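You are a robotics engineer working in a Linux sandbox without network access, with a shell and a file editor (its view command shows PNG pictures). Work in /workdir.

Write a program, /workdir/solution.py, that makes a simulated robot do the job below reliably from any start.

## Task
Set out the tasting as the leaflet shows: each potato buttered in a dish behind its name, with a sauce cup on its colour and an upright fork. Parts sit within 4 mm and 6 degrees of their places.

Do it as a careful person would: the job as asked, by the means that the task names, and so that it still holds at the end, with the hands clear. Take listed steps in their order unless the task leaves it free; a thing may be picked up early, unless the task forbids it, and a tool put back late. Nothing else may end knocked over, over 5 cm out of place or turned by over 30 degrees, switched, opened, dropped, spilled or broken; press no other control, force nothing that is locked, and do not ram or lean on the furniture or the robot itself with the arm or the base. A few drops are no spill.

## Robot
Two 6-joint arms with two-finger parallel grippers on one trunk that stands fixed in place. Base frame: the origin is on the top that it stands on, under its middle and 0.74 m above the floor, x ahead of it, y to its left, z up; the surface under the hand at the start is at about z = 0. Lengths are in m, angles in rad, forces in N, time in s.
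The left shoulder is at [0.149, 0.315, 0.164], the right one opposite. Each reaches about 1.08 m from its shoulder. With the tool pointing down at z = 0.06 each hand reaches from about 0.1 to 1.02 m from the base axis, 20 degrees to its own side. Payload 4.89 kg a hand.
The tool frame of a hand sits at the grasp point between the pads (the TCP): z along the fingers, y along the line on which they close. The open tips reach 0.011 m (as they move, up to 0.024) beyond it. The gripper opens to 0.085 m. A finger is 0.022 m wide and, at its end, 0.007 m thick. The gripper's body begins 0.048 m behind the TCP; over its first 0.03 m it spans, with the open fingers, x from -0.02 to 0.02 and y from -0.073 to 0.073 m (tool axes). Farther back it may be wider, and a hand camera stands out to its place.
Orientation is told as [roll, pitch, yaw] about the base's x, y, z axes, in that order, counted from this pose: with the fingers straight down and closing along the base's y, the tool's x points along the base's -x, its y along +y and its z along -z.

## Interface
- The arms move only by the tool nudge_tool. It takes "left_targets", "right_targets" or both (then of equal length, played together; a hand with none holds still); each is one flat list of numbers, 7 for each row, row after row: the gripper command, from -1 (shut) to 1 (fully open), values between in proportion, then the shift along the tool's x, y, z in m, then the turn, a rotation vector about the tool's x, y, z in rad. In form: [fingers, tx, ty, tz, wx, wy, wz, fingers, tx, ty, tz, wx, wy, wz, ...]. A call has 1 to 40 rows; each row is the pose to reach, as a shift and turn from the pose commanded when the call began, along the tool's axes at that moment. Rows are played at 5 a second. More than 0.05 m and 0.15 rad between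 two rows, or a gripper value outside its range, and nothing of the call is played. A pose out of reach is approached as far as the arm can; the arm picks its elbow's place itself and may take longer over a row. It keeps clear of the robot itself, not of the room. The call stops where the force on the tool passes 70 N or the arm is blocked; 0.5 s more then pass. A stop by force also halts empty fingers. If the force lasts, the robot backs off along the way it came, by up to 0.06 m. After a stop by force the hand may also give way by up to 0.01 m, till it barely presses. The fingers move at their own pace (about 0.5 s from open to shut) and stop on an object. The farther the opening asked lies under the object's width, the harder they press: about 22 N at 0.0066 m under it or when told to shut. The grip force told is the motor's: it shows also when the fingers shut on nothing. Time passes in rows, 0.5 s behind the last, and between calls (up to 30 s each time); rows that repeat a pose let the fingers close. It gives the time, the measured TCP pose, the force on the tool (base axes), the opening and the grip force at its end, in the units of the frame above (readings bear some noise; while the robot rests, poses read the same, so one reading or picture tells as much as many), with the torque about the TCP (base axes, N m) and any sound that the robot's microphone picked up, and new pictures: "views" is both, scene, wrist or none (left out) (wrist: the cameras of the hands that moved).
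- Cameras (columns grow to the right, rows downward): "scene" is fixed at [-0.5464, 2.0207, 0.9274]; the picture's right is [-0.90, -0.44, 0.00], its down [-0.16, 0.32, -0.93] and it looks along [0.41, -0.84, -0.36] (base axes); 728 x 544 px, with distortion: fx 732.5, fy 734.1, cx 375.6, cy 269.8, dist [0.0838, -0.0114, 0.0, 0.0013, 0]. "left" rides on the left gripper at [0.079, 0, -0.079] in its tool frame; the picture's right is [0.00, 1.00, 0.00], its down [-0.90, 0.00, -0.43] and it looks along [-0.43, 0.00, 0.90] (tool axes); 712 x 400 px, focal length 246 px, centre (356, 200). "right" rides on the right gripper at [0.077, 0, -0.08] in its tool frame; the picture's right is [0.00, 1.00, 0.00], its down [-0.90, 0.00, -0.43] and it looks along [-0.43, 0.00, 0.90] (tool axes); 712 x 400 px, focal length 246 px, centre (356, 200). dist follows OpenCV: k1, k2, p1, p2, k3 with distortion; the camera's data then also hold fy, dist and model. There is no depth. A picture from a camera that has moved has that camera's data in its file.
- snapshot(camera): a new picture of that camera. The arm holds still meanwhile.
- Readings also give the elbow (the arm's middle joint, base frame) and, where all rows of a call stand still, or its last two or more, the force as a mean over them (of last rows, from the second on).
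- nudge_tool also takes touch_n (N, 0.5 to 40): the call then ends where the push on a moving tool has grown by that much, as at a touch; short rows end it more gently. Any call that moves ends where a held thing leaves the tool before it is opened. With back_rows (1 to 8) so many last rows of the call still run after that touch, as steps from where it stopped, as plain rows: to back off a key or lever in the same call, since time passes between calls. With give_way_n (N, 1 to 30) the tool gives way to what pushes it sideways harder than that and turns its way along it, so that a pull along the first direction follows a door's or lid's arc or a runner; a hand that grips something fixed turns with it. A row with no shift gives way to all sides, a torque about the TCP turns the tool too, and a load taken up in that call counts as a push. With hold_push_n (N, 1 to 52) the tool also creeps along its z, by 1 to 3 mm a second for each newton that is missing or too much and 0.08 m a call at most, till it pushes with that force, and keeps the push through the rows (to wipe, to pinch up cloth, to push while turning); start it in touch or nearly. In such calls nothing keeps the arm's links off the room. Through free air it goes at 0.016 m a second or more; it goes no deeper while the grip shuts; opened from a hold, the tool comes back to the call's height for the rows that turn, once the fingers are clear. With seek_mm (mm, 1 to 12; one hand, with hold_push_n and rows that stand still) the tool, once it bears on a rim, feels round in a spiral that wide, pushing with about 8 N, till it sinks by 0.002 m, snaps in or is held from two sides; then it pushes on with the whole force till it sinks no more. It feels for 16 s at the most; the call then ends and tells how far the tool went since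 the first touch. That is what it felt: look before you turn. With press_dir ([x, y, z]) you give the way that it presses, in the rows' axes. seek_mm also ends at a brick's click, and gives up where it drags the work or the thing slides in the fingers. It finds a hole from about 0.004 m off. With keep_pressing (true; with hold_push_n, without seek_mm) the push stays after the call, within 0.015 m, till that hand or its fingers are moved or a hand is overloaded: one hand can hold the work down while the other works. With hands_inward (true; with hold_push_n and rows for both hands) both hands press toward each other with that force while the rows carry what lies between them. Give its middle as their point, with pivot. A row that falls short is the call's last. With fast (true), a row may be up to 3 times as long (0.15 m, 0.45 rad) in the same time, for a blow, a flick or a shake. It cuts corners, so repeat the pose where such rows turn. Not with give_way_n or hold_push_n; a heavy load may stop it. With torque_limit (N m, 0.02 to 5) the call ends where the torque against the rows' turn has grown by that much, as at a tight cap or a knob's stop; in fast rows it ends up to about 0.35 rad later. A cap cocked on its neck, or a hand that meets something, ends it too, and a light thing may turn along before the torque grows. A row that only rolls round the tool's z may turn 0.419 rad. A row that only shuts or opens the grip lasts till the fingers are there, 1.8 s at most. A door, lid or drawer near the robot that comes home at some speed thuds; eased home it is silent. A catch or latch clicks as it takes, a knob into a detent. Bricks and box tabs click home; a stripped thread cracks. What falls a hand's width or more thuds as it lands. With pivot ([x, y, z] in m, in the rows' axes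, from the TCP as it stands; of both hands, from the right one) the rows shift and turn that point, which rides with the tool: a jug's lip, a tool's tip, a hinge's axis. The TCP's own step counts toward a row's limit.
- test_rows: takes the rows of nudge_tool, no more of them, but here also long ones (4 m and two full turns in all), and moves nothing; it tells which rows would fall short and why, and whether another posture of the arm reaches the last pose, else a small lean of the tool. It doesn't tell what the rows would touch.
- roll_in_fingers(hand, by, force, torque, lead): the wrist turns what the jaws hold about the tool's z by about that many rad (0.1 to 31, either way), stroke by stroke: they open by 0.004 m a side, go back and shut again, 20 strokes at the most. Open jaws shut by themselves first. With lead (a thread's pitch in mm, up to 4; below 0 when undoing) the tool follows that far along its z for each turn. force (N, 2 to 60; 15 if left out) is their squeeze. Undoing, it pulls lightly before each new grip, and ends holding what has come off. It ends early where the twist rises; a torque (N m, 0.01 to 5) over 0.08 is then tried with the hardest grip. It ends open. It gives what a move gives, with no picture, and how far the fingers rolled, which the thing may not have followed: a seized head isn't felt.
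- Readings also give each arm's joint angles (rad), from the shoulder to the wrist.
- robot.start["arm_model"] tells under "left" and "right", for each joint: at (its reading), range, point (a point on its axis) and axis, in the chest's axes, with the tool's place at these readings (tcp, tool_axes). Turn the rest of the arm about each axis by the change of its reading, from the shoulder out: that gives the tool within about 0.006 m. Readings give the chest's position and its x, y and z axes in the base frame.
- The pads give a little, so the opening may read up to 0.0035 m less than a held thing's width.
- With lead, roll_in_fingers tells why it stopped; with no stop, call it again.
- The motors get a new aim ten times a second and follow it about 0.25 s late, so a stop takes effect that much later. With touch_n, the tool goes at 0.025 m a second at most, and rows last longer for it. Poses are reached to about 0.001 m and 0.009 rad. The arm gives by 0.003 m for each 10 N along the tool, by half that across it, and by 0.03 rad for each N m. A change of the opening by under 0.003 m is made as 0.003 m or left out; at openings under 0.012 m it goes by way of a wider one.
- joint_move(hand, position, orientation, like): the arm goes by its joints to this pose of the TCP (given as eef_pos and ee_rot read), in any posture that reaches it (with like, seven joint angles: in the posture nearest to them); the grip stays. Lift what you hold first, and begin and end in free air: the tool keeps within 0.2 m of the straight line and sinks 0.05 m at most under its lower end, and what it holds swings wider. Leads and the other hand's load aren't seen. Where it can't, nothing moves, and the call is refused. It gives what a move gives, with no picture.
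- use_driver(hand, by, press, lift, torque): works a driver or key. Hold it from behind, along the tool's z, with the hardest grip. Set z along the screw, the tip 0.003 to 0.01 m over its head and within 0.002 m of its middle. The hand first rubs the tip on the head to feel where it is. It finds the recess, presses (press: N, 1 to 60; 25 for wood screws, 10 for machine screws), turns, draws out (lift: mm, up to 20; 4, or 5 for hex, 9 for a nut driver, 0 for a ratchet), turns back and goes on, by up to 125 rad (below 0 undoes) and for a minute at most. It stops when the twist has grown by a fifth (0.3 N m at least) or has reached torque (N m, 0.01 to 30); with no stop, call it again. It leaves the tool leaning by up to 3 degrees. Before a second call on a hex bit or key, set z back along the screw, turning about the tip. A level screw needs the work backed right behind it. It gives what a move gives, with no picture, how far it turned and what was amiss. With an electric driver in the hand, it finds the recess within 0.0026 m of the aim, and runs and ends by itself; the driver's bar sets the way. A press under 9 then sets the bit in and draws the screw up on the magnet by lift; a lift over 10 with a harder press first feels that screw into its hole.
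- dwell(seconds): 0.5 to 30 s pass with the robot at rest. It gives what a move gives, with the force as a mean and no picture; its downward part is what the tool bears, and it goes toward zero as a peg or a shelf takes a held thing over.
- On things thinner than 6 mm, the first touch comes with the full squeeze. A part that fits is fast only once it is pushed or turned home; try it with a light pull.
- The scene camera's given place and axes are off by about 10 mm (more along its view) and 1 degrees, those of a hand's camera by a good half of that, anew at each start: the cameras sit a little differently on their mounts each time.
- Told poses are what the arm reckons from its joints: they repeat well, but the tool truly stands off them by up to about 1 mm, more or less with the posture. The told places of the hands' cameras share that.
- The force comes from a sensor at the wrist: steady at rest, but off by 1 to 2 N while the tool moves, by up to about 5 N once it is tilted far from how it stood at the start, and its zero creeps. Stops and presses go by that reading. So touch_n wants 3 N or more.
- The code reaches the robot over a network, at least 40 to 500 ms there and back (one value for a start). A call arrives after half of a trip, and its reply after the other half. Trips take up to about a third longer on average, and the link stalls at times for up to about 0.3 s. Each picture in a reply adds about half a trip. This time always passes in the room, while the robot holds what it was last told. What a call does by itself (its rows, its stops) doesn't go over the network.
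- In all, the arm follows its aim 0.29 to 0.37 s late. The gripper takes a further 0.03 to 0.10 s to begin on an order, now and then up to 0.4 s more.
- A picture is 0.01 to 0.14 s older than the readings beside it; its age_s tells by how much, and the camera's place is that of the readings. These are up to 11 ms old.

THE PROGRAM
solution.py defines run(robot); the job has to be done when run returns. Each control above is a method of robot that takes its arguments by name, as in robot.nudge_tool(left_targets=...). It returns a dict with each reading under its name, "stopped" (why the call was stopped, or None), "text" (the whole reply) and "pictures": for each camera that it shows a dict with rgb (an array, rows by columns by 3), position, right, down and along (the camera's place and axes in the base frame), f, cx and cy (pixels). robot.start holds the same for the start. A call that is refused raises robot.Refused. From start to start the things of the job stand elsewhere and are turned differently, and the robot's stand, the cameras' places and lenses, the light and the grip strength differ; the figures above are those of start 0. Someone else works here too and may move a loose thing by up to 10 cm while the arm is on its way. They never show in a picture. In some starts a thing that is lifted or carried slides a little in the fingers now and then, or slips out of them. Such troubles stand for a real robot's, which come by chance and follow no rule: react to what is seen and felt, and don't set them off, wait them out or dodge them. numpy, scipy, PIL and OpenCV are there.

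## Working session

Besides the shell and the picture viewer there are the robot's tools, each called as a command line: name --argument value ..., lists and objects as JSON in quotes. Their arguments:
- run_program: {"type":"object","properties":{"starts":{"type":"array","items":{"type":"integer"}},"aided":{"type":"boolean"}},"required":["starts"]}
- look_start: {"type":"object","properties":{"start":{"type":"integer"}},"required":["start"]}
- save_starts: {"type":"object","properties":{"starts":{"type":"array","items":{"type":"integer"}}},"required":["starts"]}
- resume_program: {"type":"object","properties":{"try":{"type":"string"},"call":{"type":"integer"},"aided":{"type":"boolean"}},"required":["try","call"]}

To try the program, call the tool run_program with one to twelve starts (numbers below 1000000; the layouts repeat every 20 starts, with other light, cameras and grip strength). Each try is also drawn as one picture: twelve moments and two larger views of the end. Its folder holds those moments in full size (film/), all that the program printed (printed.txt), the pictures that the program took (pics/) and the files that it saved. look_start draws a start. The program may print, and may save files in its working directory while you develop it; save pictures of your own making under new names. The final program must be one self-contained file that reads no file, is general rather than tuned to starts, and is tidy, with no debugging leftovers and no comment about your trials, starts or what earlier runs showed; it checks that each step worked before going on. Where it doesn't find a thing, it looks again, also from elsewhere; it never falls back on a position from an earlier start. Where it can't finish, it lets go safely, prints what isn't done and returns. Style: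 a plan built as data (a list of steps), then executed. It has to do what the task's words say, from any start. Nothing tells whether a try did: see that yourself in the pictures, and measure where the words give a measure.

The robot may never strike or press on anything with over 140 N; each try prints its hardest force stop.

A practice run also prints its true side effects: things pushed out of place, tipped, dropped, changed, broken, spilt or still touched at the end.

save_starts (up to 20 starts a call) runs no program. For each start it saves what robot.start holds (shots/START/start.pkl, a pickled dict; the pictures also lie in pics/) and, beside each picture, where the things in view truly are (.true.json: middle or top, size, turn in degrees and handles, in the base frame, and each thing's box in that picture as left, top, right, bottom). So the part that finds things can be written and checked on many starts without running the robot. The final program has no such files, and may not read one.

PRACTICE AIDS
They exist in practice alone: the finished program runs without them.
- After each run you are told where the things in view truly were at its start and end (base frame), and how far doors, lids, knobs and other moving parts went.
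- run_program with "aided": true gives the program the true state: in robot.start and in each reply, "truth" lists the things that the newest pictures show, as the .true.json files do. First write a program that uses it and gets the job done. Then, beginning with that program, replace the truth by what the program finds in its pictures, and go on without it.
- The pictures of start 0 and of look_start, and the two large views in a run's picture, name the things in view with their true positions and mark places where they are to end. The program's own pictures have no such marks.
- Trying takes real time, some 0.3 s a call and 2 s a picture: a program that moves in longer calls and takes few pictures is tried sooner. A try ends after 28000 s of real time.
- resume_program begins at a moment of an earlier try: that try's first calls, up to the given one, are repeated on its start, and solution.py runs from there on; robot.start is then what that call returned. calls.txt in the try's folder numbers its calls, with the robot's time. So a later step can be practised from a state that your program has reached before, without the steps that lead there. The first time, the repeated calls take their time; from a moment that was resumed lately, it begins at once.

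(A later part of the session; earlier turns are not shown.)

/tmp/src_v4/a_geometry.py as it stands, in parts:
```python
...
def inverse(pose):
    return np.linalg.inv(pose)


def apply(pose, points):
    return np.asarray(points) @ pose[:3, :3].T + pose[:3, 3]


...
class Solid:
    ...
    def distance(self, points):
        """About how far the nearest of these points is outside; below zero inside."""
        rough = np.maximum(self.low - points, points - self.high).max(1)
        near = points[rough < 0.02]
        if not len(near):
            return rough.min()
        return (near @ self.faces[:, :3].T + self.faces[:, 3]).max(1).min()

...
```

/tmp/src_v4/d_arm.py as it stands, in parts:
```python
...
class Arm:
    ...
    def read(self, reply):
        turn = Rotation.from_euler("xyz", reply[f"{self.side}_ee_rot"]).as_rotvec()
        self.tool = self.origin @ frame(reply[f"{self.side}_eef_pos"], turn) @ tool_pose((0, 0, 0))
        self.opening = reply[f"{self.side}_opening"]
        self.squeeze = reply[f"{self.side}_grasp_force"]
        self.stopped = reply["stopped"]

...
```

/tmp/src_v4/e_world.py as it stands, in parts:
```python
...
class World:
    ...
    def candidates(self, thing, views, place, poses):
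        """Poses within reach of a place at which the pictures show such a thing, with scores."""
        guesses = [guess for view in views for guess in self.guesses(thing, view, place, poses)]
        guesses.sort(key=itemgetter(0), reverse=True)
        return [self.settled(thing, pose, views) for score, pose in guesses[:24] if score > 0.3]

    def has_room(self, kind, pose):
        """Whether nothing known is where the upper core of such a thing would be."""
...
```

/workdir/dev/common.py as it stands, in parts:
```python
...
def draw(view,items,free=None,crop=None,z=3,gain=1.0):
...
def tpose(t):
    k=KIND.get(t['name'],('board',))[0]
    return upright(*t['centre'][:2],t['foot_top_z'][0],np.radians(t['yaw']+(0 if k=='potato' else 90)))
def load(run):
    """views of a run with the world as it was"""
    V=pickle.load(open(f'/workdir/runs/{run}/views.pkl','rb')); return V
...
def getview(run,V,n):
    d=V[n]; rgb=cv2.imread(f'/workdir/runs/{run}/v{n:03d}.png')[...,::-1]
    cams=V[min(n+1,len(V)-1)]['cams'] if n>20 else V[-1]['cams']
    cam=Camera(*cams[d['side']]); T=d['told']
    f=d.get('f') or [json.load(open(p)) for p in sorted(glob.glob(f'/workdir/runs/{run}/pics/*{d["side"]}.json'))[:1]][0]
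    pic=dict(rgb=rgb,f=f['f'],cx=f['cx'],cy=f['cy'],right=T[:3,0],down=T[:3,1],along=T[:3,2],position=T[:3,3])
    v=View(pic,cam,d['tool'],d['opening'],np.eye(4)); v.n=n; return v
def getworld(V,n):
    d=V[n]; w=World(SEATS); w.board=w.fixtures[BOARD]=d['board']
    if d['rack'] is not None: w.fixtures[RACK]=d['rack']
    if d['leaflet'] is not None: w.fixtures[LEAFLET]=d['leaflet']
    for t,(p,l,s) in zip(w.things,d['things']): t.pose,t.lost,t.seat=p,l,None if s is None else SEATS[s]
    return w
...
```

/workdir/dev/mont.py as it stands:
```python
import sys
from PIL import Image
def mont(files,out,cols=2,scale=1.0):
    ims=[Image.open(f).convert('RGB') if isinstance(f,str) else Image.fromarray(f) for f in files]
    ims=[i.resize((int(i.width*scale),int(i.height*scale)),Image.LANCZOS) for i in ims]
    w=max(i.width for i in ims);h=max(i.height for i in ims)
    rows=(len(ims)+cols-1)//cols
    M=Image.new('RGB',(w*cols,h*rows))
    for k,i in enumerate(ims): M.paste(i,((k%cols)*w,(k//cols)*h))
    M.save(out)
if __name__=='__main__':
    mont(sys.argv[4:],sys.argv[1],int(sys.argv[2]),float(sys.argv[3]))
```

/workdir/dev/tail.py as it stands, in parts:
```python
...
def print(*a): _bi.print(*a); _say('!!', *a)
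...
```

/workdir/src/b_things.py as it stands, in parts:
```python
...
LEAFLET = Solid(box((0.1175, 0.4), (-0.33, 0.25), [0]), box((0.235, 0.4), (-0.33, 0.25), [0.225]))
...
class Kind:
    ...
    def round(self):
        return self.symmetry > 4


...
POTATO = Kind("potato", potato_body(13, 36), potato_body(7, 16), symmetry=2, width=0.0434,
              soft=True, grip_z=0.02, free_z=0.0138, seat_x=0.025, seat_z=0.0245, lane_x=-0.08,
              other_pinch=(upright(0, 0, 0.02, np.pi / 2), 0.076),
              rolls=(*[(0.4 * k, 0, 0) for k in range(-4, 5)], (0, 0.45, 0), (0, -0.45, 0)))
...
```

run_program --starts '[114,115,116,117,118,119,129,120]'

```text
start 114: the program ran to its end; ended at 1505 s after 1028 calls; force stops 0; side effects: none; picture: runs/027_start114/film.png
truly, at the start (base frame, m): tasting board middle [0.343, 0.022, 0.012], turned -95.0 degrees; oval dish middle [0.248, 0.327, 0.013], turned -93.0 degrees; baked russet potato middle [0.426, -0.284, 0.021], turned 2.0 degrees; orange sauce cup middle [0.295, 0.494, 0.021], turned -95.0 degrees; oval dish middle [0.256, 0.417, 0.013], turned -98.0 degrees; baked red potato middle [0.314, -0.279, 0.021], turned -5.0 degrees; white sauce cup middle [0.439, 0.481, 0.021], turned -95.0 degrees; tasting fork middle [0.213, -0.313, 0.055], turned -92.0 degrees; oval dish middle [0.384, 0.315, 0.013], turned -96.0 degrees; baked gold potato middle [0.423, -0.365, 0.021], turned 0.0 degrees; green sauce cup middle [0.224, 0.5, 0.021], turned -95.0 degrees; tasting fork middle [0.211, -0.357, 0.055], turned -92.0 degrees; oval dish middle [0.392, 0.405, 0.013], turned -93.0 degrees; pink sauce cup middle [0.367, 0.488, 0.021], turned -95.0 degrees; tasting fork middle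 [0.209, -0.401, 0.055], turned -92.0 degrees; tasting leaflet middle [0.599, 0.02, 0.133], turned -90.0 degrees
truly, at the end (base frame, m): tasting board middle [0.343, 0.022, 0.012], turned -95.0 degrees; oval dish middle [0.364, -0.023, 0.029], turned -95.0 degrees; baked russet potato middle [0.426, -0.284, 0.021], turned 2.0 degrees; butter cube middle [0.364, -0.021, 0.062], turned -95.0 degrees; orange sauce cup middle [0.294, 0.153, 0.033], turned -100.0 degrees; tasting fork middle [0.428, -0.113, 0.055], turned -94.0 degrees; oval dish middle [0.379, 0.144, 0.029], turned -95.0 degrees; tasting fork middle [0.435, -0.028, 0.055], turned -95.0 degrees; oval dish middle [0.357, -0.106, 0.029], turned -96.0 degrees; baked gold potato middle [0.365, -0.021, 0.042], turned -5.0 degrees; butter cube middle [0.357, -0.106, 0.062], turned -95.0 degrees; tasting fork middle [0.443, 0.055, 0.055], turned -95.0 degrees; oval dish middle [0.371, 0.061, 0.029], turned -95.0 degrees; baked purple potato middle [0.358, -0.106, 0.042], turned -6.0 degrees; butter cube middle [0.439, -0.447, 0.013], turned -87.0 degrees; pink sauce cup middle [0.271, -0.099, 0.033], turned -100.0 degrees
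surveying the right pan: not found: the russet potato
setting out the potato at RUSSET: not found: the russet potato
setting out the potato at PURPLE: the purple potato is not where it was
setting out the butter cube at RUSSET: not found: the russet potato
putting right the potato at RUSSET: not found: the russet potato
putting right the butter cube at RUSSET: not found: the russet potato
Not done: the potato at RUSSET; the butter cube at RUSSET

start 115: the program ran to its end; ended at 871 s after 522 calls; force stops 0; side effects: none; picture: runs/027_start115/film.png
truly, at the start (base frame, m): tasting board middle [0.345, 0.022, 0.012], turned -91.0 degrees; oval dish middle [0.271, 0.328, 0.013], turned -88.0 degrees; baked russet potato middle [0.404, -0.273, 0.021], turned 10.0 degrees; butter cube middle [0.274, -0.451, 0.013], turned -81.0 degrees; orange sauce cup middle [0.303, 0.498, 0.021], turned -90.0 degrees; tasting fork middle [0.192, -0.29, 0.055], turned -84.0 degrees; oval dish middle [0.271, 0.418, 0.013], turned -93.0 degrees; baked red potato middle [0.292, -0.285, 0.021], turned 3.0 degrees; butter cube middle [0.329, -0.445, 0.013], turned -88.0 degrees; white sauce cup middle [0.447, 0.498, 0.021], turned -90.0 degrees; tasting fork middle [0.197, -0.334, 0.055], turned -84.0 degrees; oval dish middle [0.407, 0.328, 0.013], turned -91.0 degrees; baked gold potato middle [0.413, -0.354, 0.021], turned 8.0 degrees; butter cube middle [0.385, -0.438, 0.013], turned -83.0 degrees; green sauce cup middle [0.231, 0.498, 0.021], turned -90.0 degrees; tasting fork middle [0.202, -0.377, 0.055], turned -84.0 degrees
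truly, at the end (base frame, m): tasting board middle [0.345, 0.022, 0.012], turned -91.0 degrees; oval dish middle [0.37, -0.02, 0.029], turned -90.0 degrees; baked russet potato middle [0.372, 0.148, 0.042], turned 0.0 degrees; butter cube middle [0.367, -0.104, 0.062], turned -91.0 degrees; orange sauce cup middle [0.287, 0.149, 0.033], turned -91.0 degrees; tasting fork middle [0.439, -0.106, 0.055], turned -91.0 degrees; oval dish middle [0.372, 0.148, 0.029], turned -91.0 degrees; baked red potato middle [0.371, 0.064, 0.042], turned 0.0 degrees; butter cube middle [0.368, -0.02, 0.062], turned -92.0 degrees; white sauce cup middle [0.285, 0.065, 0.033], turned -92.0 degrees; tasting fork middle [0.441, -0.022, 0.055], turned -91.0 degrees; oval dish middle [0.368, -0.105, 0.029], turned -91.0 degrees; baked gold potato middle [0.37, -0.021, 0.042], turned -2.0 degrees; butter cube middle [0.372, 0.147, 0.062], turned -91.0 degrees; green sauce cup middle [0.284, -0.018, 0.033], turned -89.0 degrees; tasting fork middle [0.443, 0.063, 0.055], turned 89.0 degrees
setting out the potato at PURPLE: the purple potato is not seen where it was put
The tasting is set out.

start 116: the program ran to its end; ended at 919 s after 476 calls; force stops 0; side effects: none; picture: runs/027_start116/film.png
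truly, at the start (base frame, m): tasting board middle [0.331, 0.07, 0.012], turned -90.0 degrees; oval dish middle [0.263, 0.332, 0.013], turned -88.0 degrees; baked russet potato middle [0.425, -0.226, 0.021], turned 4.0 degrees; butter cube middle [0.275, -0.388, 0.013], turned -87.0 degrees; orange sauce cup middle [0.295, 0.502, 0.021], turned -90.0 degrees; tasting fork middle [0.213, -0.219, 0.055], turned -90.0 degrees; oval dish middle [0.263, 0.422, 0.013], turned -93.0 degrees; baked red potato middle [0.313, -0.226, 0.021], turned -3.0 degrees; butter cube middle [0.331, -0.389, 0.013], turned -94.0 degrees; white sauce cup middle [0.439, 0.502, 0.021], turned -90.0 degrees; tasting fork middle [0.213, -0.263, 0.055], turned -90.0 degrees; oval dish middle [0.399, 0.332, 0.013], turned -91.0 degrees; baked gold potato middle [0.425, -0.308, 0.021], turned 2.0 degrees; butter cube middle [0.387, -0.389, 0.013], turned -89.0 degrees; green sauce cup middle [0.223, 0.502, 0.021], turned -90.0 degrees; tasting fork middle [0.212, -0.307, 0.055], turned -90.0 degrees
truly, at the end (base frame, m): tasting board middle [0.331, 0.07, 0.012], turned -90.0 degrees; oval dish middle [0.357, -0.056, 0.029], turned -89.0 degrees; baked russet potato middle [0.356, 0.195, 0.042], turned 0.0 degrees; butter cube middle [0.356, 0.111, 0.062], turned -90.0 degrees; orange sauce cup middle [0.272, 0.196, 0.033], turned -91.0 degrees; tasting fork middle [0.428, -0.056, 0.055], turned -90.0 degrees; oval dish middle [0.355, 0.196, 0.029], turned -90.0 degrees; baked red potato middle [0.356, 0.112, 0.042], turned 0.0 degrees; butter cube middle [0.355, 0.196, 0.062], turned -90.0 degrees; white sauce cup middle [0.271, 0.112, 0.033], turned -90.0 degrees; tasting fork middle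 [0.428, 0.028, 0.055], turned -90.0 degrees; oval dish middle [0.356, 0.027, 0.029], turned -90.0 degrees; baked gold potato middle [0.356, 0.028, 0.042], turned -1.0 degrees; butter cube middle [0.357, 0.027, 0.062], turned -90.0 degrees; green sauce cup middle [0.271, 0.028, 0.033], turned -92.0 degrees; tasting fork middle [0.428, 0.113, 0.055], turned -90.0 degrees
The tasting is set out.

start 117: the program ran to its end; ended at 1027 s after 500 calls; force stops 0; side effects: none; picture: runs/027_start117/film.png
truly, at the start (base frame, m): tasting board middle [0.328, 0.012, 0.012], turned -89.0 degrees; oval dish middle [0.289, 0.304, 0.013], turned -85.0 degrees; baked russet potato middle [0.407, -0.252, 0.021], turned 6.0 degrees; butter cube middle [0.264, -0.42, 0.013], turned -85.0 degrees; orange sauce cup middle [0.311, 0.476, 0.021], turned -87.0 degrees; tasting fork middle [0.195, -0.253, 0.055], turned -88.0 degrees; oval dish middle [0.284, 0.394, 0.013], turned -90.0 degrees; baked red potato middle [0.295, -0.256, 0.021], turned -1.0 degrees; butter cube middle [0.32, -0.418, 0.013], turned -92.0 degrees; white sauce cup middle [0.455, 0.485, 0.021], turned -87.0 degrees; tasting fork middle [0.196, -0.297, 0.055], turned -88.0 degrees; oval dish middle [0.425, 0.312, 0.013], turned -88.0 degrees; baked gold potato middle [0.41, -0.333, 0.021], turned 4.0 degrees; butter cube middle [0.376, -0.416, 0.013], turned -87.0 degrees; green sauce cup middle [0.239, 0.471, 0.021], turned -87.0 degrees; tasting fork middle [0.198, -0.341, 0.055], turned -88.0 degrees
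truly, at the end (base frame, m): tasting board middle [0.328, 0.012, 0.012], turned -89.0 degrees; oval dish middle [0.355, -0.113, 0.029], turned -88.0 degrees; baked russet potato middle [0.351, 0.139, 0.042], turned 1.0 degrees; butter cube middle [0.354, -0.029, 0.062], turned -89.0 degrees; orange sauce cup middle [0.266, 0.137, 0.033], turned -87.0 degrees; tasting fork middle [0.427, -0.113, 0.055], turned -89.0 degrees; oval dish middle [0.353, 0.055, 0.029], turned -90.0 degrees; baked red potato middle [0.352, 0.055, 0.042], turned 1.0 degrees; butter cube middle [0.352, 0.139, 0.062], turned -89.0 degrees; white sauce cup middle [0.268, 0.053, 0.033], turned -85.0 degrees; tasting fork middle [0.426, -0.029, 0.055], turned -89.0 degrees; oval dish middle [0.355, -0.029, 0.029], turned -89.0 degrees; baked gold potato middle [0.354, -0.029, 0.042], turned 1.0 degrees; butter cube middle [0.352, 0.055, 0.062], turned -89.0 degrees; green sauce cup middle [0.268, -0.031, 0.033], turned -85.0 degrees; tasting fork middle [0.425, 0.055, 0.055], turned -89.0 degrees
The tasting is set out.

start 118: the program ran to its end; ended at 1052 s after 744 calls; force stops 0; side effects: none; picture: runs/027_start118/film.png
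truly, at the start (base frame, m): tasting board middle [0.324, 0.118, 0.012], turned -90.0 degrees; oval dish middle [0.266, 0.424, 0.013], turned -86.0 degrees; baked russet potato middle [0.433, -0.174, 0.021], turned 2.0 degrees; butter cube middle [0.277, -0.331, 0.013], turned -89.0 degrees; orange sauce cup middle [0.292, 0.595, 0.021], turned -88.0 degrees; tasting fork middle [0.221, -0.16, 0.055], turned -92.0 degrees; oval dish middle [0.263, 0.513, 0.013], turned -91.0 degrees; baked red potato middle [0.321, -0.17, 0.021], turned -5.0 degrees; butter cube middle [0.333, -0.333, 0.013], turned -96.0 degrees; white sauce cup middle [0.436, 0.6, 0.021], turned -88.0 degrees; tasting fork middle [0.219, -0.204, 0.055], turned -92.0 degrees; oval dish middle [0.402, 0.428, 0.013], turned -89.0 degrees; baked gold potato middle [0.43, -0.256, 0.021], turned 0.0 degrees; butter cube middle [0.389, -0.335, 0.013], turned -91.0 degrees; green sauce cup middle [0.22, 0.592, 0.021], turned -88.0 degrees; tasting fork middle [0.218, -0.248, 0.055], turned -92.0 degrees
truly, at the end (base frame, m): tasting board middle [0.324, 0.118, 0.012], turned -90.0 degrees; oval dish middle [0.35, -0.009, 0.029], turned -90.0 degrees; baked russet potato middle [0.348, 0.243, 0.042], turned 180.0 degrees; butter cube middle [0.348, 0.159, 0.062], turned -90.0 degrees; orange sauce cup middle [0.263, 0.243, 0.033], turned -87.0 degrees; tasting fork middle [0.421, -0.008, 0.055], turned -89.0 degrees; oval dish middle [0.348, 0.16, 0.029], turned -91.0 degrees; baked red potato middle [0.348, 0.16, 0.042], turned 1.0 degrees; butter cube middle [0.347, 0.244, 0.062], turned -90.0 degrees; white sauce cup middle [0.264, 0.159, 0.033], turned -88.0 degrees; tasting fork middle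 [0.421, 0.077, 0.055], turned -90.0 degrees; oval dish middle [0.349, 0.075, 0.029], turned -90.0 degrees; baked gold potato middle [0.348, 0.076, 0.042], turned 0.0 degrees; butter cube middle [0.349, 0.076, 0.062], turned -90.0 degrees; green sauce cup middle [0.264, 0.074, 0.033], turned -86.0 degrees; tasting fork middle [0.42, 0.16, 0.055], turned -90.0 degrees
surveying the right pan: not found: the russet potato
The tasting is set out.

start 119: the program ran to its end; ended at 4454 s after 8449 calls; force stops 0; side effects: none; picture: runs/027_start119/film.png
truly, at the start (base frame, m): tasting board middle [0.335, 0.025, 0.012], turned -93.0 degrees; oval dish middle [0.263, 0.282, 0.013], turned -88.0 degrees; baked russet potato middle [0.445, -0.285, 0.021], turned -2.0 degrees; butter cube middle [0.279, -0.432, 0.013], turned -93.0 degrees; orange sauce cup middle [0.295, 0.452, 0.021], turned -90.0 degrees; tasting fork middle [0.234, -0.257, 0.055], turned -96.0 degrees; oval dish middle [0.263, 0.372, 0.013], turned -93.0 degrees; baked red potato middle [0.333, -0.274, 0.021], turned -9.0 degrees; butter cube middle [0.335, -0.438, 0.013], turned -100.0 degrees; white sauce cup middle [0.439, 0.452, 0.021], turned -90.0 degrees; tasting fork middle [0.23, -0.301, 0.055], turned -96.0 degrees; oval dish middle [0.399, 0.282, 0.013], turned -91.0 degrees; baked gold potato middle [0.436, -0.367, 0.021], turned -4.0 degrees; butter cube middle [0.391, -0.444, 0.013], turned -95.0 degrees; green sauce cup middle [0.223, 0.452, 0.021], turned -90.0 degrees; tasting fork middle [0.225, -0.345, 0.055], turned -96.0 degrees
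truly, at the end (base frame, m): tasting board middle [0.335, 0.025, 0.012], turned -93.0 degrees; oval dish middle [0.358, -0.019, 0.029], turned -94.0 degrees; baked russet potato middle [0.445, -0.285, 0.021], turned -2.0 degrees; butter cube middle [0.361, 0.065, 0.062], turned -93.0 degrees; orange sauce cup middle [0.282, 0.154, 0.033], turned -92.0 degrees; tasting fork middle [0.426, -0.106, 0.055], turned -92.0 degrees; oval dish middle [0.366, 0.15, 0.029], turned -92.0 degrees; baked red potato middle [0.362, 0.066, 0.042], turned -2.0 degrees; butter cube middle [0.357, -0.019, 0.062], turned -93.0 degrees; white sauce cup middle [0.277, 0.07, 0.033], turned -93.0 degrees; tasting fork middle [0.429, -0.022, 0.055], turned -93.0 degrees; oval dish middle [0.353, -0.102, 0.029], turned 87.0 degrees; baked gold potato middle [0.358, -0.019, 0.042], turned -5.0 degrees; butter cube middle [0.354, -0.103, 0.062], turned -93.0 degrees; green sauce cup middle [0.273, -0.014, 0.033], turned -95.0 degrees; tasting fork middle [0.434, 0.061, 0.055], turned -92.0 degrees
setting out the potato at RUSSET: the russet potato is not where it was
setting out the potato at RUSSET: there is no way to take the russet potato
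setting out the potato at RUSSET: there is no way to take the russet potato
setting out the potato at RUSSET: there is no way to take the russet potato
setting out the potato at RUSSET: there is no way to take the russet potato
setting out the potato at RUSSET: there is no way to take the russet potato
setting out the butter cube at RUSSET: there is no way to take the russet potato
setting out the butter cube at RUSSET: there is no way to take the russet potato
setting out the butter cube at RUSSET: there is no way to take the russet potato
setting out the butter cube at RUSSET: there is no way to take the russet potato
setting out the butter cube at RUSSET: there is no way to take the russet potato
setting out the butter cube at RUSSET: there is no way to take the russet potato
putting right the potato at RUSSET: the right arm did not get there: fell short
putting right the potato at RUSSET: the right arm did not get there: fell short
putting right the potato at RUSSET: the right arm did not get there: fell short
putting right the potato at RUSSET: the right arm did not get there: fell short
putting right the potato at RUSSET: the right arm did not get there: fell short
putting right the potato at RUSSET: the right arm did not get there: fell short
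putting right the butter cube at RUSSET: the right arm did not get there: fell short
putting right the butter cube at RUSSET: the right arm did not get there: fell short
putting right the butter cube at RUSSET: the right arm did not get there: fell short
putting right the butter cube at RUSSET: the right arm did not get there: fell short
putting right the butter cube at RUSSET: the right arm did not get there: fell short
putting right the butter cube at RUSSET: the right arm did not get there: fell short
Not done: the potato at RUSSET; the butter cube at RUSSET

start 129: the program ran to its end; ended at 979 s after 492 calls; force stops 0; side effects: none; picture: runs/027_start129/film.png
truly, at the start (base frame, m): tasting board middle [0.346, -0.024, 0.012], turned -87.0 degrees; oval dish middle [0.256, 0.279, 0.013], turned -94.0 degrees; baked russet potato middle [0.414, -0.31, 0.021], turned 4.0 degrees; butter cube middle [0.266, -0.474, 0.013], turned -87.0 degrees; orange sauce cup middle [0.306, 0.444, 0.021], turned -96.0 degrees; tasting fork middle [0.202, -0.305, 0.055], turned -90.0 degrees; oval dish middle [0.266, 0.368, 0.013], turned -99.0 degrees; baked red potato middle [0.302, -0.311, 0.021], turned -3.0 degrees; white sauce cup middle [0.449, 0.429, 0.021], turned -96.0 degrees; tasting fork middle [0.202, -0.349, 0.055], turned -90.0 degrees; oval dish middle [0.391, 0.264, 0.013], turned -97.0 degrees; baked gold potato middle [0.415, -0.392, 0.021], turned 2.0 degrees; butter cube middle [0.378, -0.473, 0.013], turned -89.0 degrees; green sauce cup middle [0.234, 0.452, 0.021], turned -96.0 degrees; tasting fork middle [0.202, -0.393, 0.055], turned -90.0 degrees; oval dish middle [0.401, 0.354, 0.013], turned -94.0 degrees
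truly, at the end (base frame, m): tasting board middle [0.346, -0.024, 0.012], turned -87.0 degrees; oval dish middle [0.372, -0.064, 0.029], turned -88.0 degrees; baked russet potato middle [0.364, 0.103, 0.042], turned 3.0 degrees; butter cube middle [0.373, -0.063, 0.062], turned -87.0 degrees; orange sauce cup middle [0.28, 0.099, 0.033], turned -92.0 degrees; tasting fork middle [0.448, -0.145, 0.055], turned -87.0 degrees; oval dish middle [0.365, 0.103, 0.029], turned -87.0 degrees; baked red potato middle [0.369, 0.02, 0.042], turned 3.0 degrees; butter cube middle [0.365, 0.104, 0.062], turned -87.0 degrees; white sauce cup middle [0.283, 0.016, 0.033], turned -94.0 degrees; tasting fork middle [0.445, -0.062, 0.055], turned -87.0 degrees; oval dish middle [0.376, -0.148, 0.029], turned -87.0 degrees; baked gold potato middle [0.373, -0.064, 0.042], turned 3.0 degrees; green sauce cup middle [0.288, -0.069, 0.033], turned -95.0 degrees; tasting fork middle [0.44, 0.023, 0.055], turned 93.0 degrees; oval dish middle [0.369, 0.02, 0.029], turned -87.0 degrees
The tasting is set out.

start 120: the program ran to its end; ended at 948 s after 522 calls; force stops 0; side effects: none; picture: runs/027_start120/film.png
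truly, at the start (base frame, m): tasting board middle [0.363, 0.03, 0.012], turned -91.0 degrees; oval dish middle [0.285, 0.308, 0.013], turned -85.0 degrees; baked russet potato middle [0.405, -0.251, 0.021], turned 7.0 degrees; butter cube middle [0.265, -0.422, 0.013], turned -84.0 degrees; orange sauce cup middle [0.307, 0.479, 0.021], turned -87.0 degrees; tasting fork middle [0.193, -0.257, 0.055], turned -87.0 degrees; oval dish middle [0.28, 0.398, 0.013], turned -90.0 degrees; baked red potato middle [0.293, -0.257, 0.021], turned 0.0 degrees; butter cube middle [0.321, -0.419, 0.013], turned -91.0 degrees; white sauce cup middle [0.451, 0.488, 0.021], turned -87.0 degrees; tasting fork middle [0.195, -0.301, 0.055], turned -87.0 degrees; oval dish middle [0.421, 0.316, 0.013], turned -88.0 degrees; baked gold potato middle [0.41, -0.333, 0.021], turned 5.0 degrees; butter cube middle [0.377, -0.416, 0.013], turned -86.0 degrees; green sauce cup middle [0.235, 0.475, 0.021], turned -87.0 degrees; tasting fork middle [0.198, -0.345, 0.055], turned -87.0 degrees
truly, at the end (base frame, m): tasting board middle [0.363, 0.03, 0.012], turned -91.0 degrees; oval dish middle [0.387, -0.096, 0.029], turned -90.0 degrees; baked russet potato middle [0.389, 0.155, 0.042], turned 0.0 degrees; butter cube middle [0.387, -0.096, 0.062], turned -90.0 degrees; orange sauce cup middle [0.306, 0.157, 0.033], turned -87.0 degrees; tasting fork middle [0.459, -0.097, 0.055], turned -90.0 degrees; oval dish middle [0.388, 0.071, 0.029], turned -91.0 degrees; baked red potato middle [0.389, 0.072, 0.042], turned 0.0 degrees; butter cube middle [0.388, -0.012, 0.062], turned -90.0 degrees; white sauce cup middle [0.304, 0.073, 0.033], turned -87.0 degrees; tasting fork middle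 [0.46, -0.014, 0.055], turned -90.0 degrees; oval dish middle [0.388, -0.012, 0.029], turned -91.0 degrees; baked gold potato middle [0.389, -0.012, 0.042], turned 0.0 degrees; butter cube middle [0.389, 0.156, 0.062], turned -90.0 degrees; green sauce cup middle [0.303, -0.011, 0.033], turned -90.0 degrees; tasting fork middle [0.461, 0.071, 0.055], turned -90.0 degrees
setting out the dish at PURPLE: the white dish is not between the fingers
The tasting is set out.
```

```bash
cd /workdir; cat dev/common.py; for s in 114 118 119; do echo == $s; grep -n "russet" runs/027_start$s/out.txt | cut -c1-160 | head -14; done
```

```text
import pickle,glob,time,sys
import numpy as np
from mont import mont
np.set_printoptions(precision=2,suppress=True,linewidth=170)
for f in sorted(glob.glob('/workdir/src/[a-z]_*.py')): exec(compile(open(f).read(),f,'exec'))
def oldview(l,cam):
    T=np.eye(4);T[:3,:3]=l['R'];T[:3,3]=l['p']; return View(l['pic'],cam,T,l['open'],np.eye(4))
def draw(view,items,free=None,crop=None,z=3,gain=1.0):
    im=np.clip(view.rgb*255*gain,0,255).astype(np.uint8)
    if free is not None:
        e=cv2.Canny((free*255).astype(np.uint8),10,20)>0; im[e]=(0,80,255)
    im=cv2.resize(im,None,fx=z,fy=z,interpolation=cv2.INTER_CUBIC)
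    for pts,col in items:
        for u,v in (view.project(pts)+.5)*z-.5: cv2.circle(im,(int(round(u)),int(round(v))),1 if z>1 else 0,col,-1)
    if crop is not None:
        c=(view.project(np.array(crop[0]))*z).astype(int); r=int(crop[1]*z)
        im=cv2.getRectSubPix(im,(2*r,2*r),(float(c[0]),float(c[1])))
    return im
def mountvec(c): return np.r_[c.mount[:3,3],turn_of(c.mount)]*1000
KIND={'oval dish':('dish','white'),'butter cube':('butter','yellow'),'tasting fork':('fork','brown')}
for c in ('russet','red','gold','purple'): KIND[f'baked {c} potato']=('potato',c)
for c in ('orange','white','green','pink'): KIND[f'{c} sauce cup']=('cup',c)
def tpose(t):
    k=KIND.get(t['name'],('board',))[0]
    return upright(*t['centre'][:2],t['foot_top_z'][0],np.radians(t['yaw']+(0 if k=='potato' else 90)))
def load(run):
    """views of a run with the world as it was"""
    V=pickle.load(open(f'/workdir/runs/{run}/views.pkl','rb')); return V
import json,os
def getview(run,V,n):
    d=V[n]; rgb=cv2.imread(f'/workdir/runs/{run}/v{n:03d}.png')[...,::-1]
    cams=V[min(n+1,len(V)-1)]['cams'] if n>20 else V[-1]['cams']
    cam=Camera(*cams[d['side']]); T=d['told']
    f=d.get('f') or [json.load(open(p)) for p in sorted(glob.glob(f'/workdir/runs/{run}/pics/*{d["side"]}.json'))[:1]][0]
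    pic=dict(rgb=rgb,f=f['f'],cx=f['cx'],cy=f['cy'],right=T[:3,0],down=T[:3,1],along=T[:3,2],position=T[:3,3])
    v=View(pic,cam,d['tool'],d['opening'],np.eye(4)); v.n=n; return v
def getworld(V,n):
    d=V[n]; w=World(SEATS); w.board=w.fixtures[BOARD]=d['board']
    if d['rack'] is not None: w.fixtures[RACK]=d['rack']
    if d['leaflet'] is not None: w.fixtures[LEAFLET]=d['leaflet']
    for t,(p,l,s) in zip(w.things,d['things']): t.pose,t.lost,t.seat=p,l,None if s is None else SEATS[s]
    return w
def verbose():
    f=World.candidates
    def g(w,thing,*a):
        r=f(w,thing,*a); print('  cand',thing,*dict.fromkeys(f"{s:.2f}@{p[0,3]*100:.0f},{p[1,3]*100:.0f}" for s, p in sorted(r, key=lambda i: -i[0])[:14] if s > .3)); return r
    World.candidates=g
== 114
21:  cand the russet potato 3.4s 0.90@43,-28 0.89@43,-28 0.71@43,-29 0.37@27,-13
51:  cand the russet potato 2.6s 0.83@43,-28 0.69@43,-28 0.66@43,-28 0.59@43,-29 0.46@43,-28 0.45@43,-28 0.41@26,-20 0.41@42,-28 0.37@43,-28
65:  cand the russet potato 2.9s 0.41@34,-21 0.40@34,-21 0.36@33,-21 0.36@34,-20 0.35@33,-20
77:  cand the russet potato 2.7s 0.85@43,-28 0.45@58,-14 0.44@57,-14
86:  cand the russet potato 3.3s 0.46@36,-4 0.41@43,-28 0.41@36,-4 0.39@36,5 0.38@36,-3 0.38@36,-4
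94:  cand the russet potato 3.5s 0.49@30,21 0.49@31,21 0.45@31,21 0.41@57,-12 0.40@57,-11 0.38@57,-11 0.37@30,23 0.35@31,23 0.35@57,-15
102:  cand the russet potato 4.0s 0.44@35,-9 0.40@38,22 0.38@35,-9 0.37@37,22 0.37@38,-19 0.36@38,-19 0.36@37,19 0.35@37,-18
109:  cand the russet potato 3.4s
116:  cand the russet potato 3.4s 0.39@37,8 0.38@37,8
124:  cand the russet potato 3.4s 0.39@33,25 0.36@59,61 0.36@33,25 0.35@59,47 0.35@59,61
131:  cand the russet potato 3.1s 0.36@30,49
132:!! surveying the right pan: not found: the russet potato
268:  cand the russet potato 3.0s
280:  cand the russet potato 2.7s 0.39@57,-11 0.36@58,-12
== 118
21:  cand the russet potato 2.9s 0.86@43,-18 0.65@43,-18 0.36@35,-10
52:  cand the russet potato 3.2s
66:  cand the russet potato 2.6s 0.83@43,-18 0.76@43,-18 0.60@44,-18 0.50@44,-18 0.37@35,-10 0.36@44,-17 0.36@38,-10
76:  cand the russet potato 2.9s 0.39@43,-18 0.39@35,6
89:  cand the russet potato 2.5s 0.88@43,-18 0.37@56,-2
97:  cand the russet potato 4.0s 0.41@35,23 0.39@34,23 0.39@35,0 0.37@34,1 0.36@36,32
105:  cand the russet potato 3.5s 0.42@56,-7 0.41@56,-7 0.40@27,-8 0.38@56,-6 0.37@56,-3 0.36@56,-7 0.35@29,-8
113:  cand the russet potato 3.9s 0.48@34,9 0.41@34,18 0.40@34,18 0.36@34,18
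120:  cand the russet potato 3.3s 0.36@35,9 0.36@53,26 0.35@34,9 0.35@27,28
127:  cand the russet potato 3.6s 0.43@35,35 0.41@30,61 0.41@34,35 0.39@34,35 0.39@31,61 0.38@36,35 0.37@31,60
134:  cand the russet potato 3.2s 0.42@28,61 0.38@53,46 0.37@53,41
135:!! surveying the right pan: not found: the russet potato
271:  cand the russet potato 3.1s 0.40@40,-8 0.39@40,-8
283:  cand the russet potato 2.8s 0.42@56,0 0.42@56,-0 0.42@56,1 0.41@57,-5 0.40@56,-6 0.40@56,-8 0.39@26,-8 0.39@56,-6 0.38@26,-8 0.38@28,-8 0.36@57,-3 0.35@57
== 119
21:  cand the russet potato 3.5s 0.93@44,-29 0.73@44,-29 0.40@27,-13 0.38@15,-38 0.38@27,-13 0.37@27,-13 0.37@35,-13 0.36@24,-19 0.35@35,-13 0.35@15,-32
51:  cand the russet potato 2.6s 0.93@44,-29 0.91@44,-29 0.39@28,-20 0.39@44,-28 0.38@28,-20 0.37@25,-19 0.37@29,-20 0.36@34,-20 0.35@28,-20
64:  cand the russet potato 2.9s 0.40@27,-19 0.39@35,-20 0.38@36,-20 0.36@29,-20 0.36@26,-19 0.35@33,-21
75:  cand the russet potato 2.9s 0.91@44,-29 0.90@44,-29 0.48@57,-14
84:  cand the russet potato 3.1s 0.50@35,5 0.45@35,-4 0.44@35,-4 0.42@35,-4 0.41@36,-4 0.40@44,-29 0.36@2,-3
92:  cand the russet potato 3.7s 0.45@57,-12 0.40@57,-11 0.40@57,-12 0.39@57,-12 0.38@57,-16 0.37@57,-15 0.36@35,-9 0.36@36,-1 0.36@57,-18
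100:  cand the russet potato 4.1s 0.54@35,-9 0.53@35,-9 0.44@36,13 0.43@37,-18 0.42@37,-18 0.40@37,-18 0.39@36,13 0.39@37,-14 0.39@36,-18 0.36@33,-18 0.35@31,-1
101:  found the russet potato [348.1 -89.   23.9] yaw -3.0 lean 0.0 
232:  track the russet potato LOST [0.0, 0.16] moved [0. 0. 0.]  
233:!! setting out the potato at RUSSET: the russet potato is not where it was
245:  cand the russet potato 11.5s 0.83@44,-29 0.80@44,-29 0.44@23,-27 0.41@23,-27 0.40@55,-12 0.39@57,-12 0.39@58,-16 0.38@58,-16 0.38@47,-2 0.36@23,-29 0.36@4
260:  cand the russet potato 11.0s 0.89@44,-29 0.48@59,-12 0.48@56,-14 0.45@57,-2 0.44@57,-2 0.42@57,-0
272:  cand the russet potato 11.3s 0.50@57,-19 0.47@57,-12 0.46@56,-19 0.44@57,-11 0.43@57,-11 0.42@57,-11 0.42@57,-4 0.39@57,-15 0.38@56,-4 0.38@59,-15 0.36@56
281:  cand the russet potato 11.8s 0.59@23,-28 0.58@23,-28 0.57@23,-27 0.56@23,-27 0.55@23,-27 0.52@3,-1 0.52@23,-28 0.52@23,-27 0.50@3,-1 0.48@22,-37 0.47@23,-
```

```bash
cd /workdir; python - <<'E'
import cv2,numpy as np
ims=[cv2.imread(f'runs/027_start{s}/v006.png') for s in (114,118,119,116)]
cv2.imwrite('/tmp/m.png',np.vstack([np.hstack(ims[:2]),np.hstack(ims[2:])]))
E
```

```text
(no output)
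```

View /tmp/m.png

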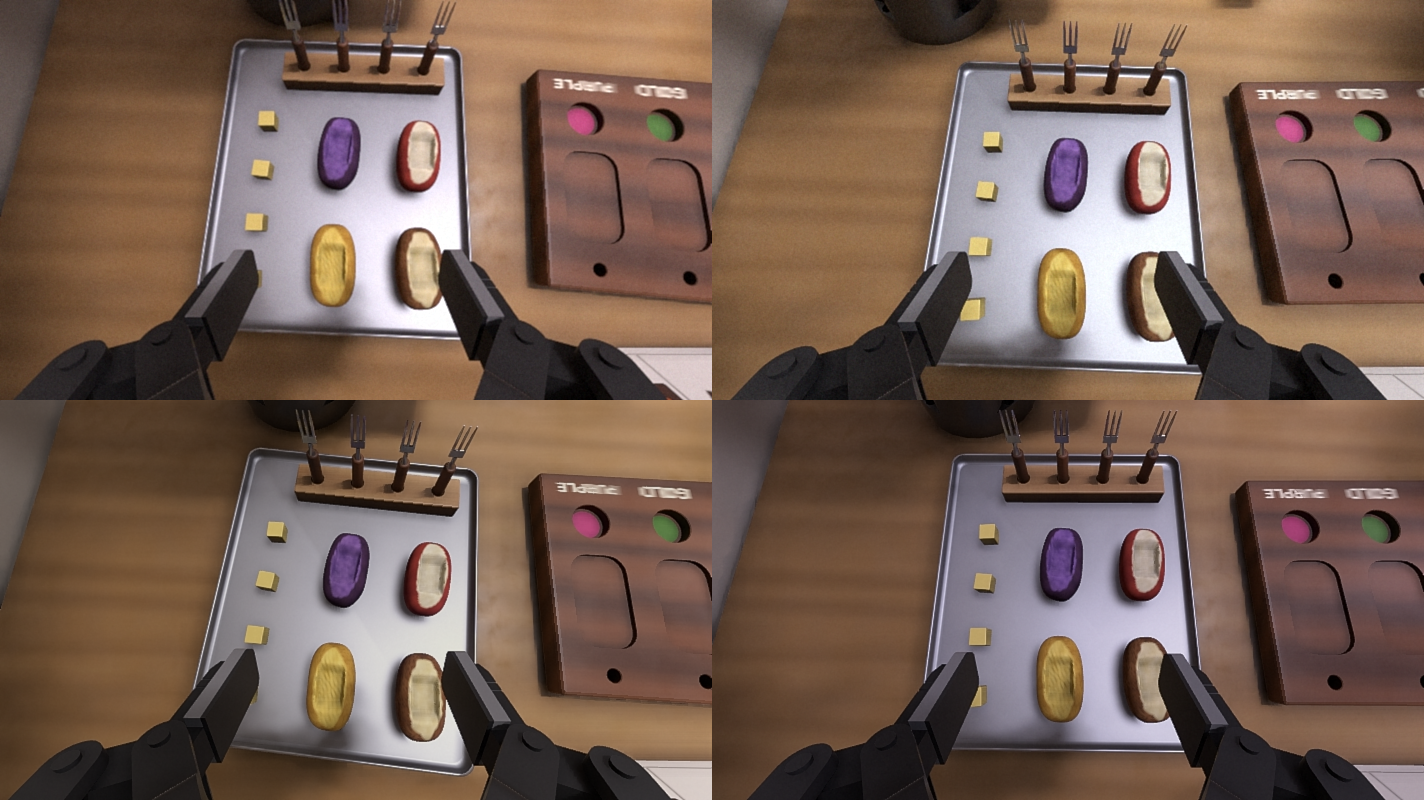

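```bash
cd /workdir/dev; cat > /tmp/t1.py <<'E'
exec(open('common.py').read())
for run in ('027_start114','027_start118','027_start119'):
    V=load(run); w=getworld(V,7); views=[getview(run,V,n) for n in (5,6,7)]
    t=[t for t in w.things if t.colour=='russet'][0]
    place=np.r_[w.board[:2,3]+(-0.02,-0.37),0]
    s,p=max(w.candidates(t,views,place,w.standing_poses),key=lambda i:i[0])
    core=apply(p,POTATO.bulk.middle+(POTATO.bulk.points-POTATO.bulk.middle)*.6)
    print(run,round(s,2),w.has_room(POTATO,p),apply(inverse(w.board),p[:3,3]),LEAFLET.distance(apply(inverse(w.board),core)))
# leaflet and board by layout
import json
for s in range(20):
    T={}
    for f in glob.glob(f'/workdir/shots/{s}/**/*.true.json',recursive=True):
        d=json.load(open(f))
        for x in (d if isinstance(d,list) else d.get('things')):
            T[x['name']]=x
    if s==0: print(T.keys(), T.get('tasting leaflet'))
    if 'tasting leaflet' in T and 'tasting board' in T:
        b,l=T['tasting board'],T['tasting leaflet']; r=T.get('baked russet potato')
        B=tpose(b)
        print(s,b['centre'],b['yaw'],l['centre'],l['yaw'],apply(inverse(B),l['centre'])*1000, r and apply(inverse(B),r['centre'])*1000)
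E
python /tmp/t1.py
```

```text
Traceback (most recent call last):
  File "/tmp/t1.py", line 1, in <module>
    exec(open('common.py').read())
    ~~~~^^^^^^^^^^^^^^^^^^^^^^^^^^
  File "<string>", line 3, in <module>
ModuleNotFoundError: No module named 'mont'
```

View /workdir/runs/027_start119/film.png

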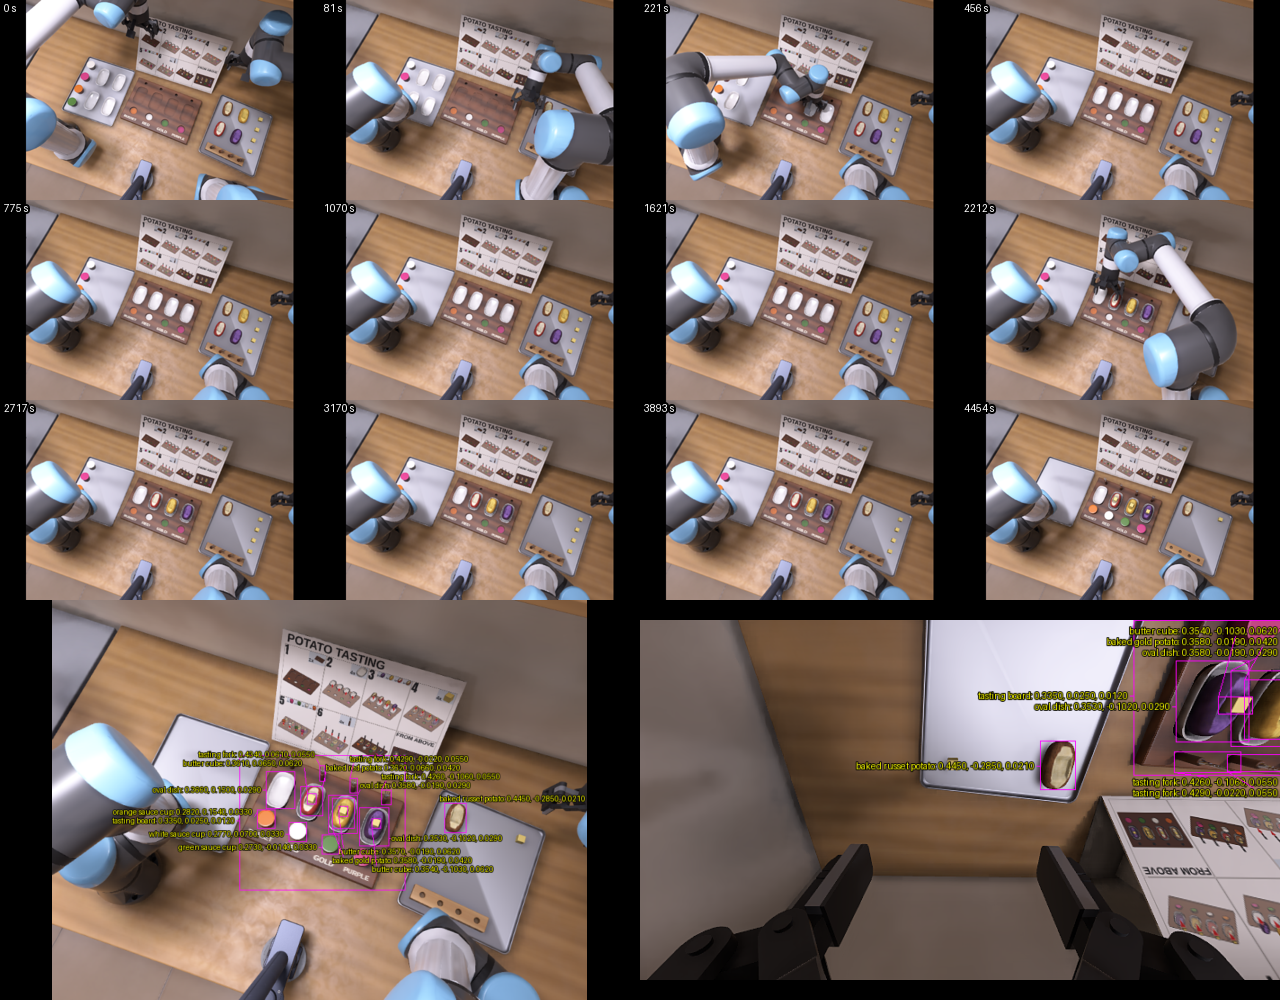

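```bash
cd /workdir/dev; cp /tmp/t1.py t1.py; python t1.py; ls /workdir/shots | head -30
```

```text
027_start114 0.9 False [ 0.11 -0.3   0.  ] -0.005438498097515579
027_start118 0.86 False [ 0.11 -0.29  0.  ] -0.003197149396793969
027_start119 0.93 False [ 0.12 -0.3   0.  ] -0.016733081180910946
dict_keys(['tasting board', 'oval dish', 'baked russet potato', 'butter cube', 'orange sauce cup', 'tasting fork', 'baked red potato', 'white sauce cup', 'baked gold potato', 'green sauce cup']) None
0
1
10
11
12
13
14
15
16
17
18
19
2
3
4
5
6
7
8
9
```

```bash
cd /workdir/dev; cat > t2.py <<'E'
exec(open('common.py').read())
seen={}
for d in sorted(glob.glob('/workdir/runs/*')):
    run=os.path.basename(d)
    if not os.path.exists(d+'/views.pkl'): continue
    try: V=load(run)
    except Exception as e: continue
    L=B=None
    for v in V:
        if not isinstance(v,dict): break
        for x in v.get('truth') or []:
            if 'leaflet' in x['name'] and L is None: L=x
            if 'board' in x['name'] and B is None: B=x
    if L and B:
        s=int(run.split('start')[1])%20
        if s not in seen: seen[s]=1; print(s,B['centre'],B['yaw'],{k:v for k,v in L.items() if k not in('name','box')})
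E
python t2.py; grep -l leaflet /workdir/shots/*/*/*.true.json /workdir/shots/*/*.true.json /workdir/pics/* 2>/dev/null | head
```

```text
14 [0.343, 0.022, 0.012] -95.0 {'centre': [0.599, 0.02, 0.133], 'size': [0.42, 0.193, 0.265], 'yaw': -90.0, 'tilt': 0, 'foot_top_z': [0.0, 0.265]}
```

```bash
cd /workdir/dev; cat > t3.py <<'E'
exec(open('common.py').read())
ims=[]
for run in ('027_start114','027_start119','027_start118'):
    V=load(run); w=getworld(V,7)
    for n in (0,1):
        v=getview(run,V,n)
        P=apply(w.board,LEAFLET.points); pts=np.vstack([np.linspace(a,b,60) for a,b in itertools.combinations(P[[0,1,4,5]],2)])
        ims.append(draw(v,[(pts,(0,255,0))],z=1))
cv2.imwrite('/tmp/m.png',np.vstack([np.hstack(ims[i:i+2]) for i in (0,2,4)])[...,::-1])
E
python t3.py
```

```text
(no output)
```

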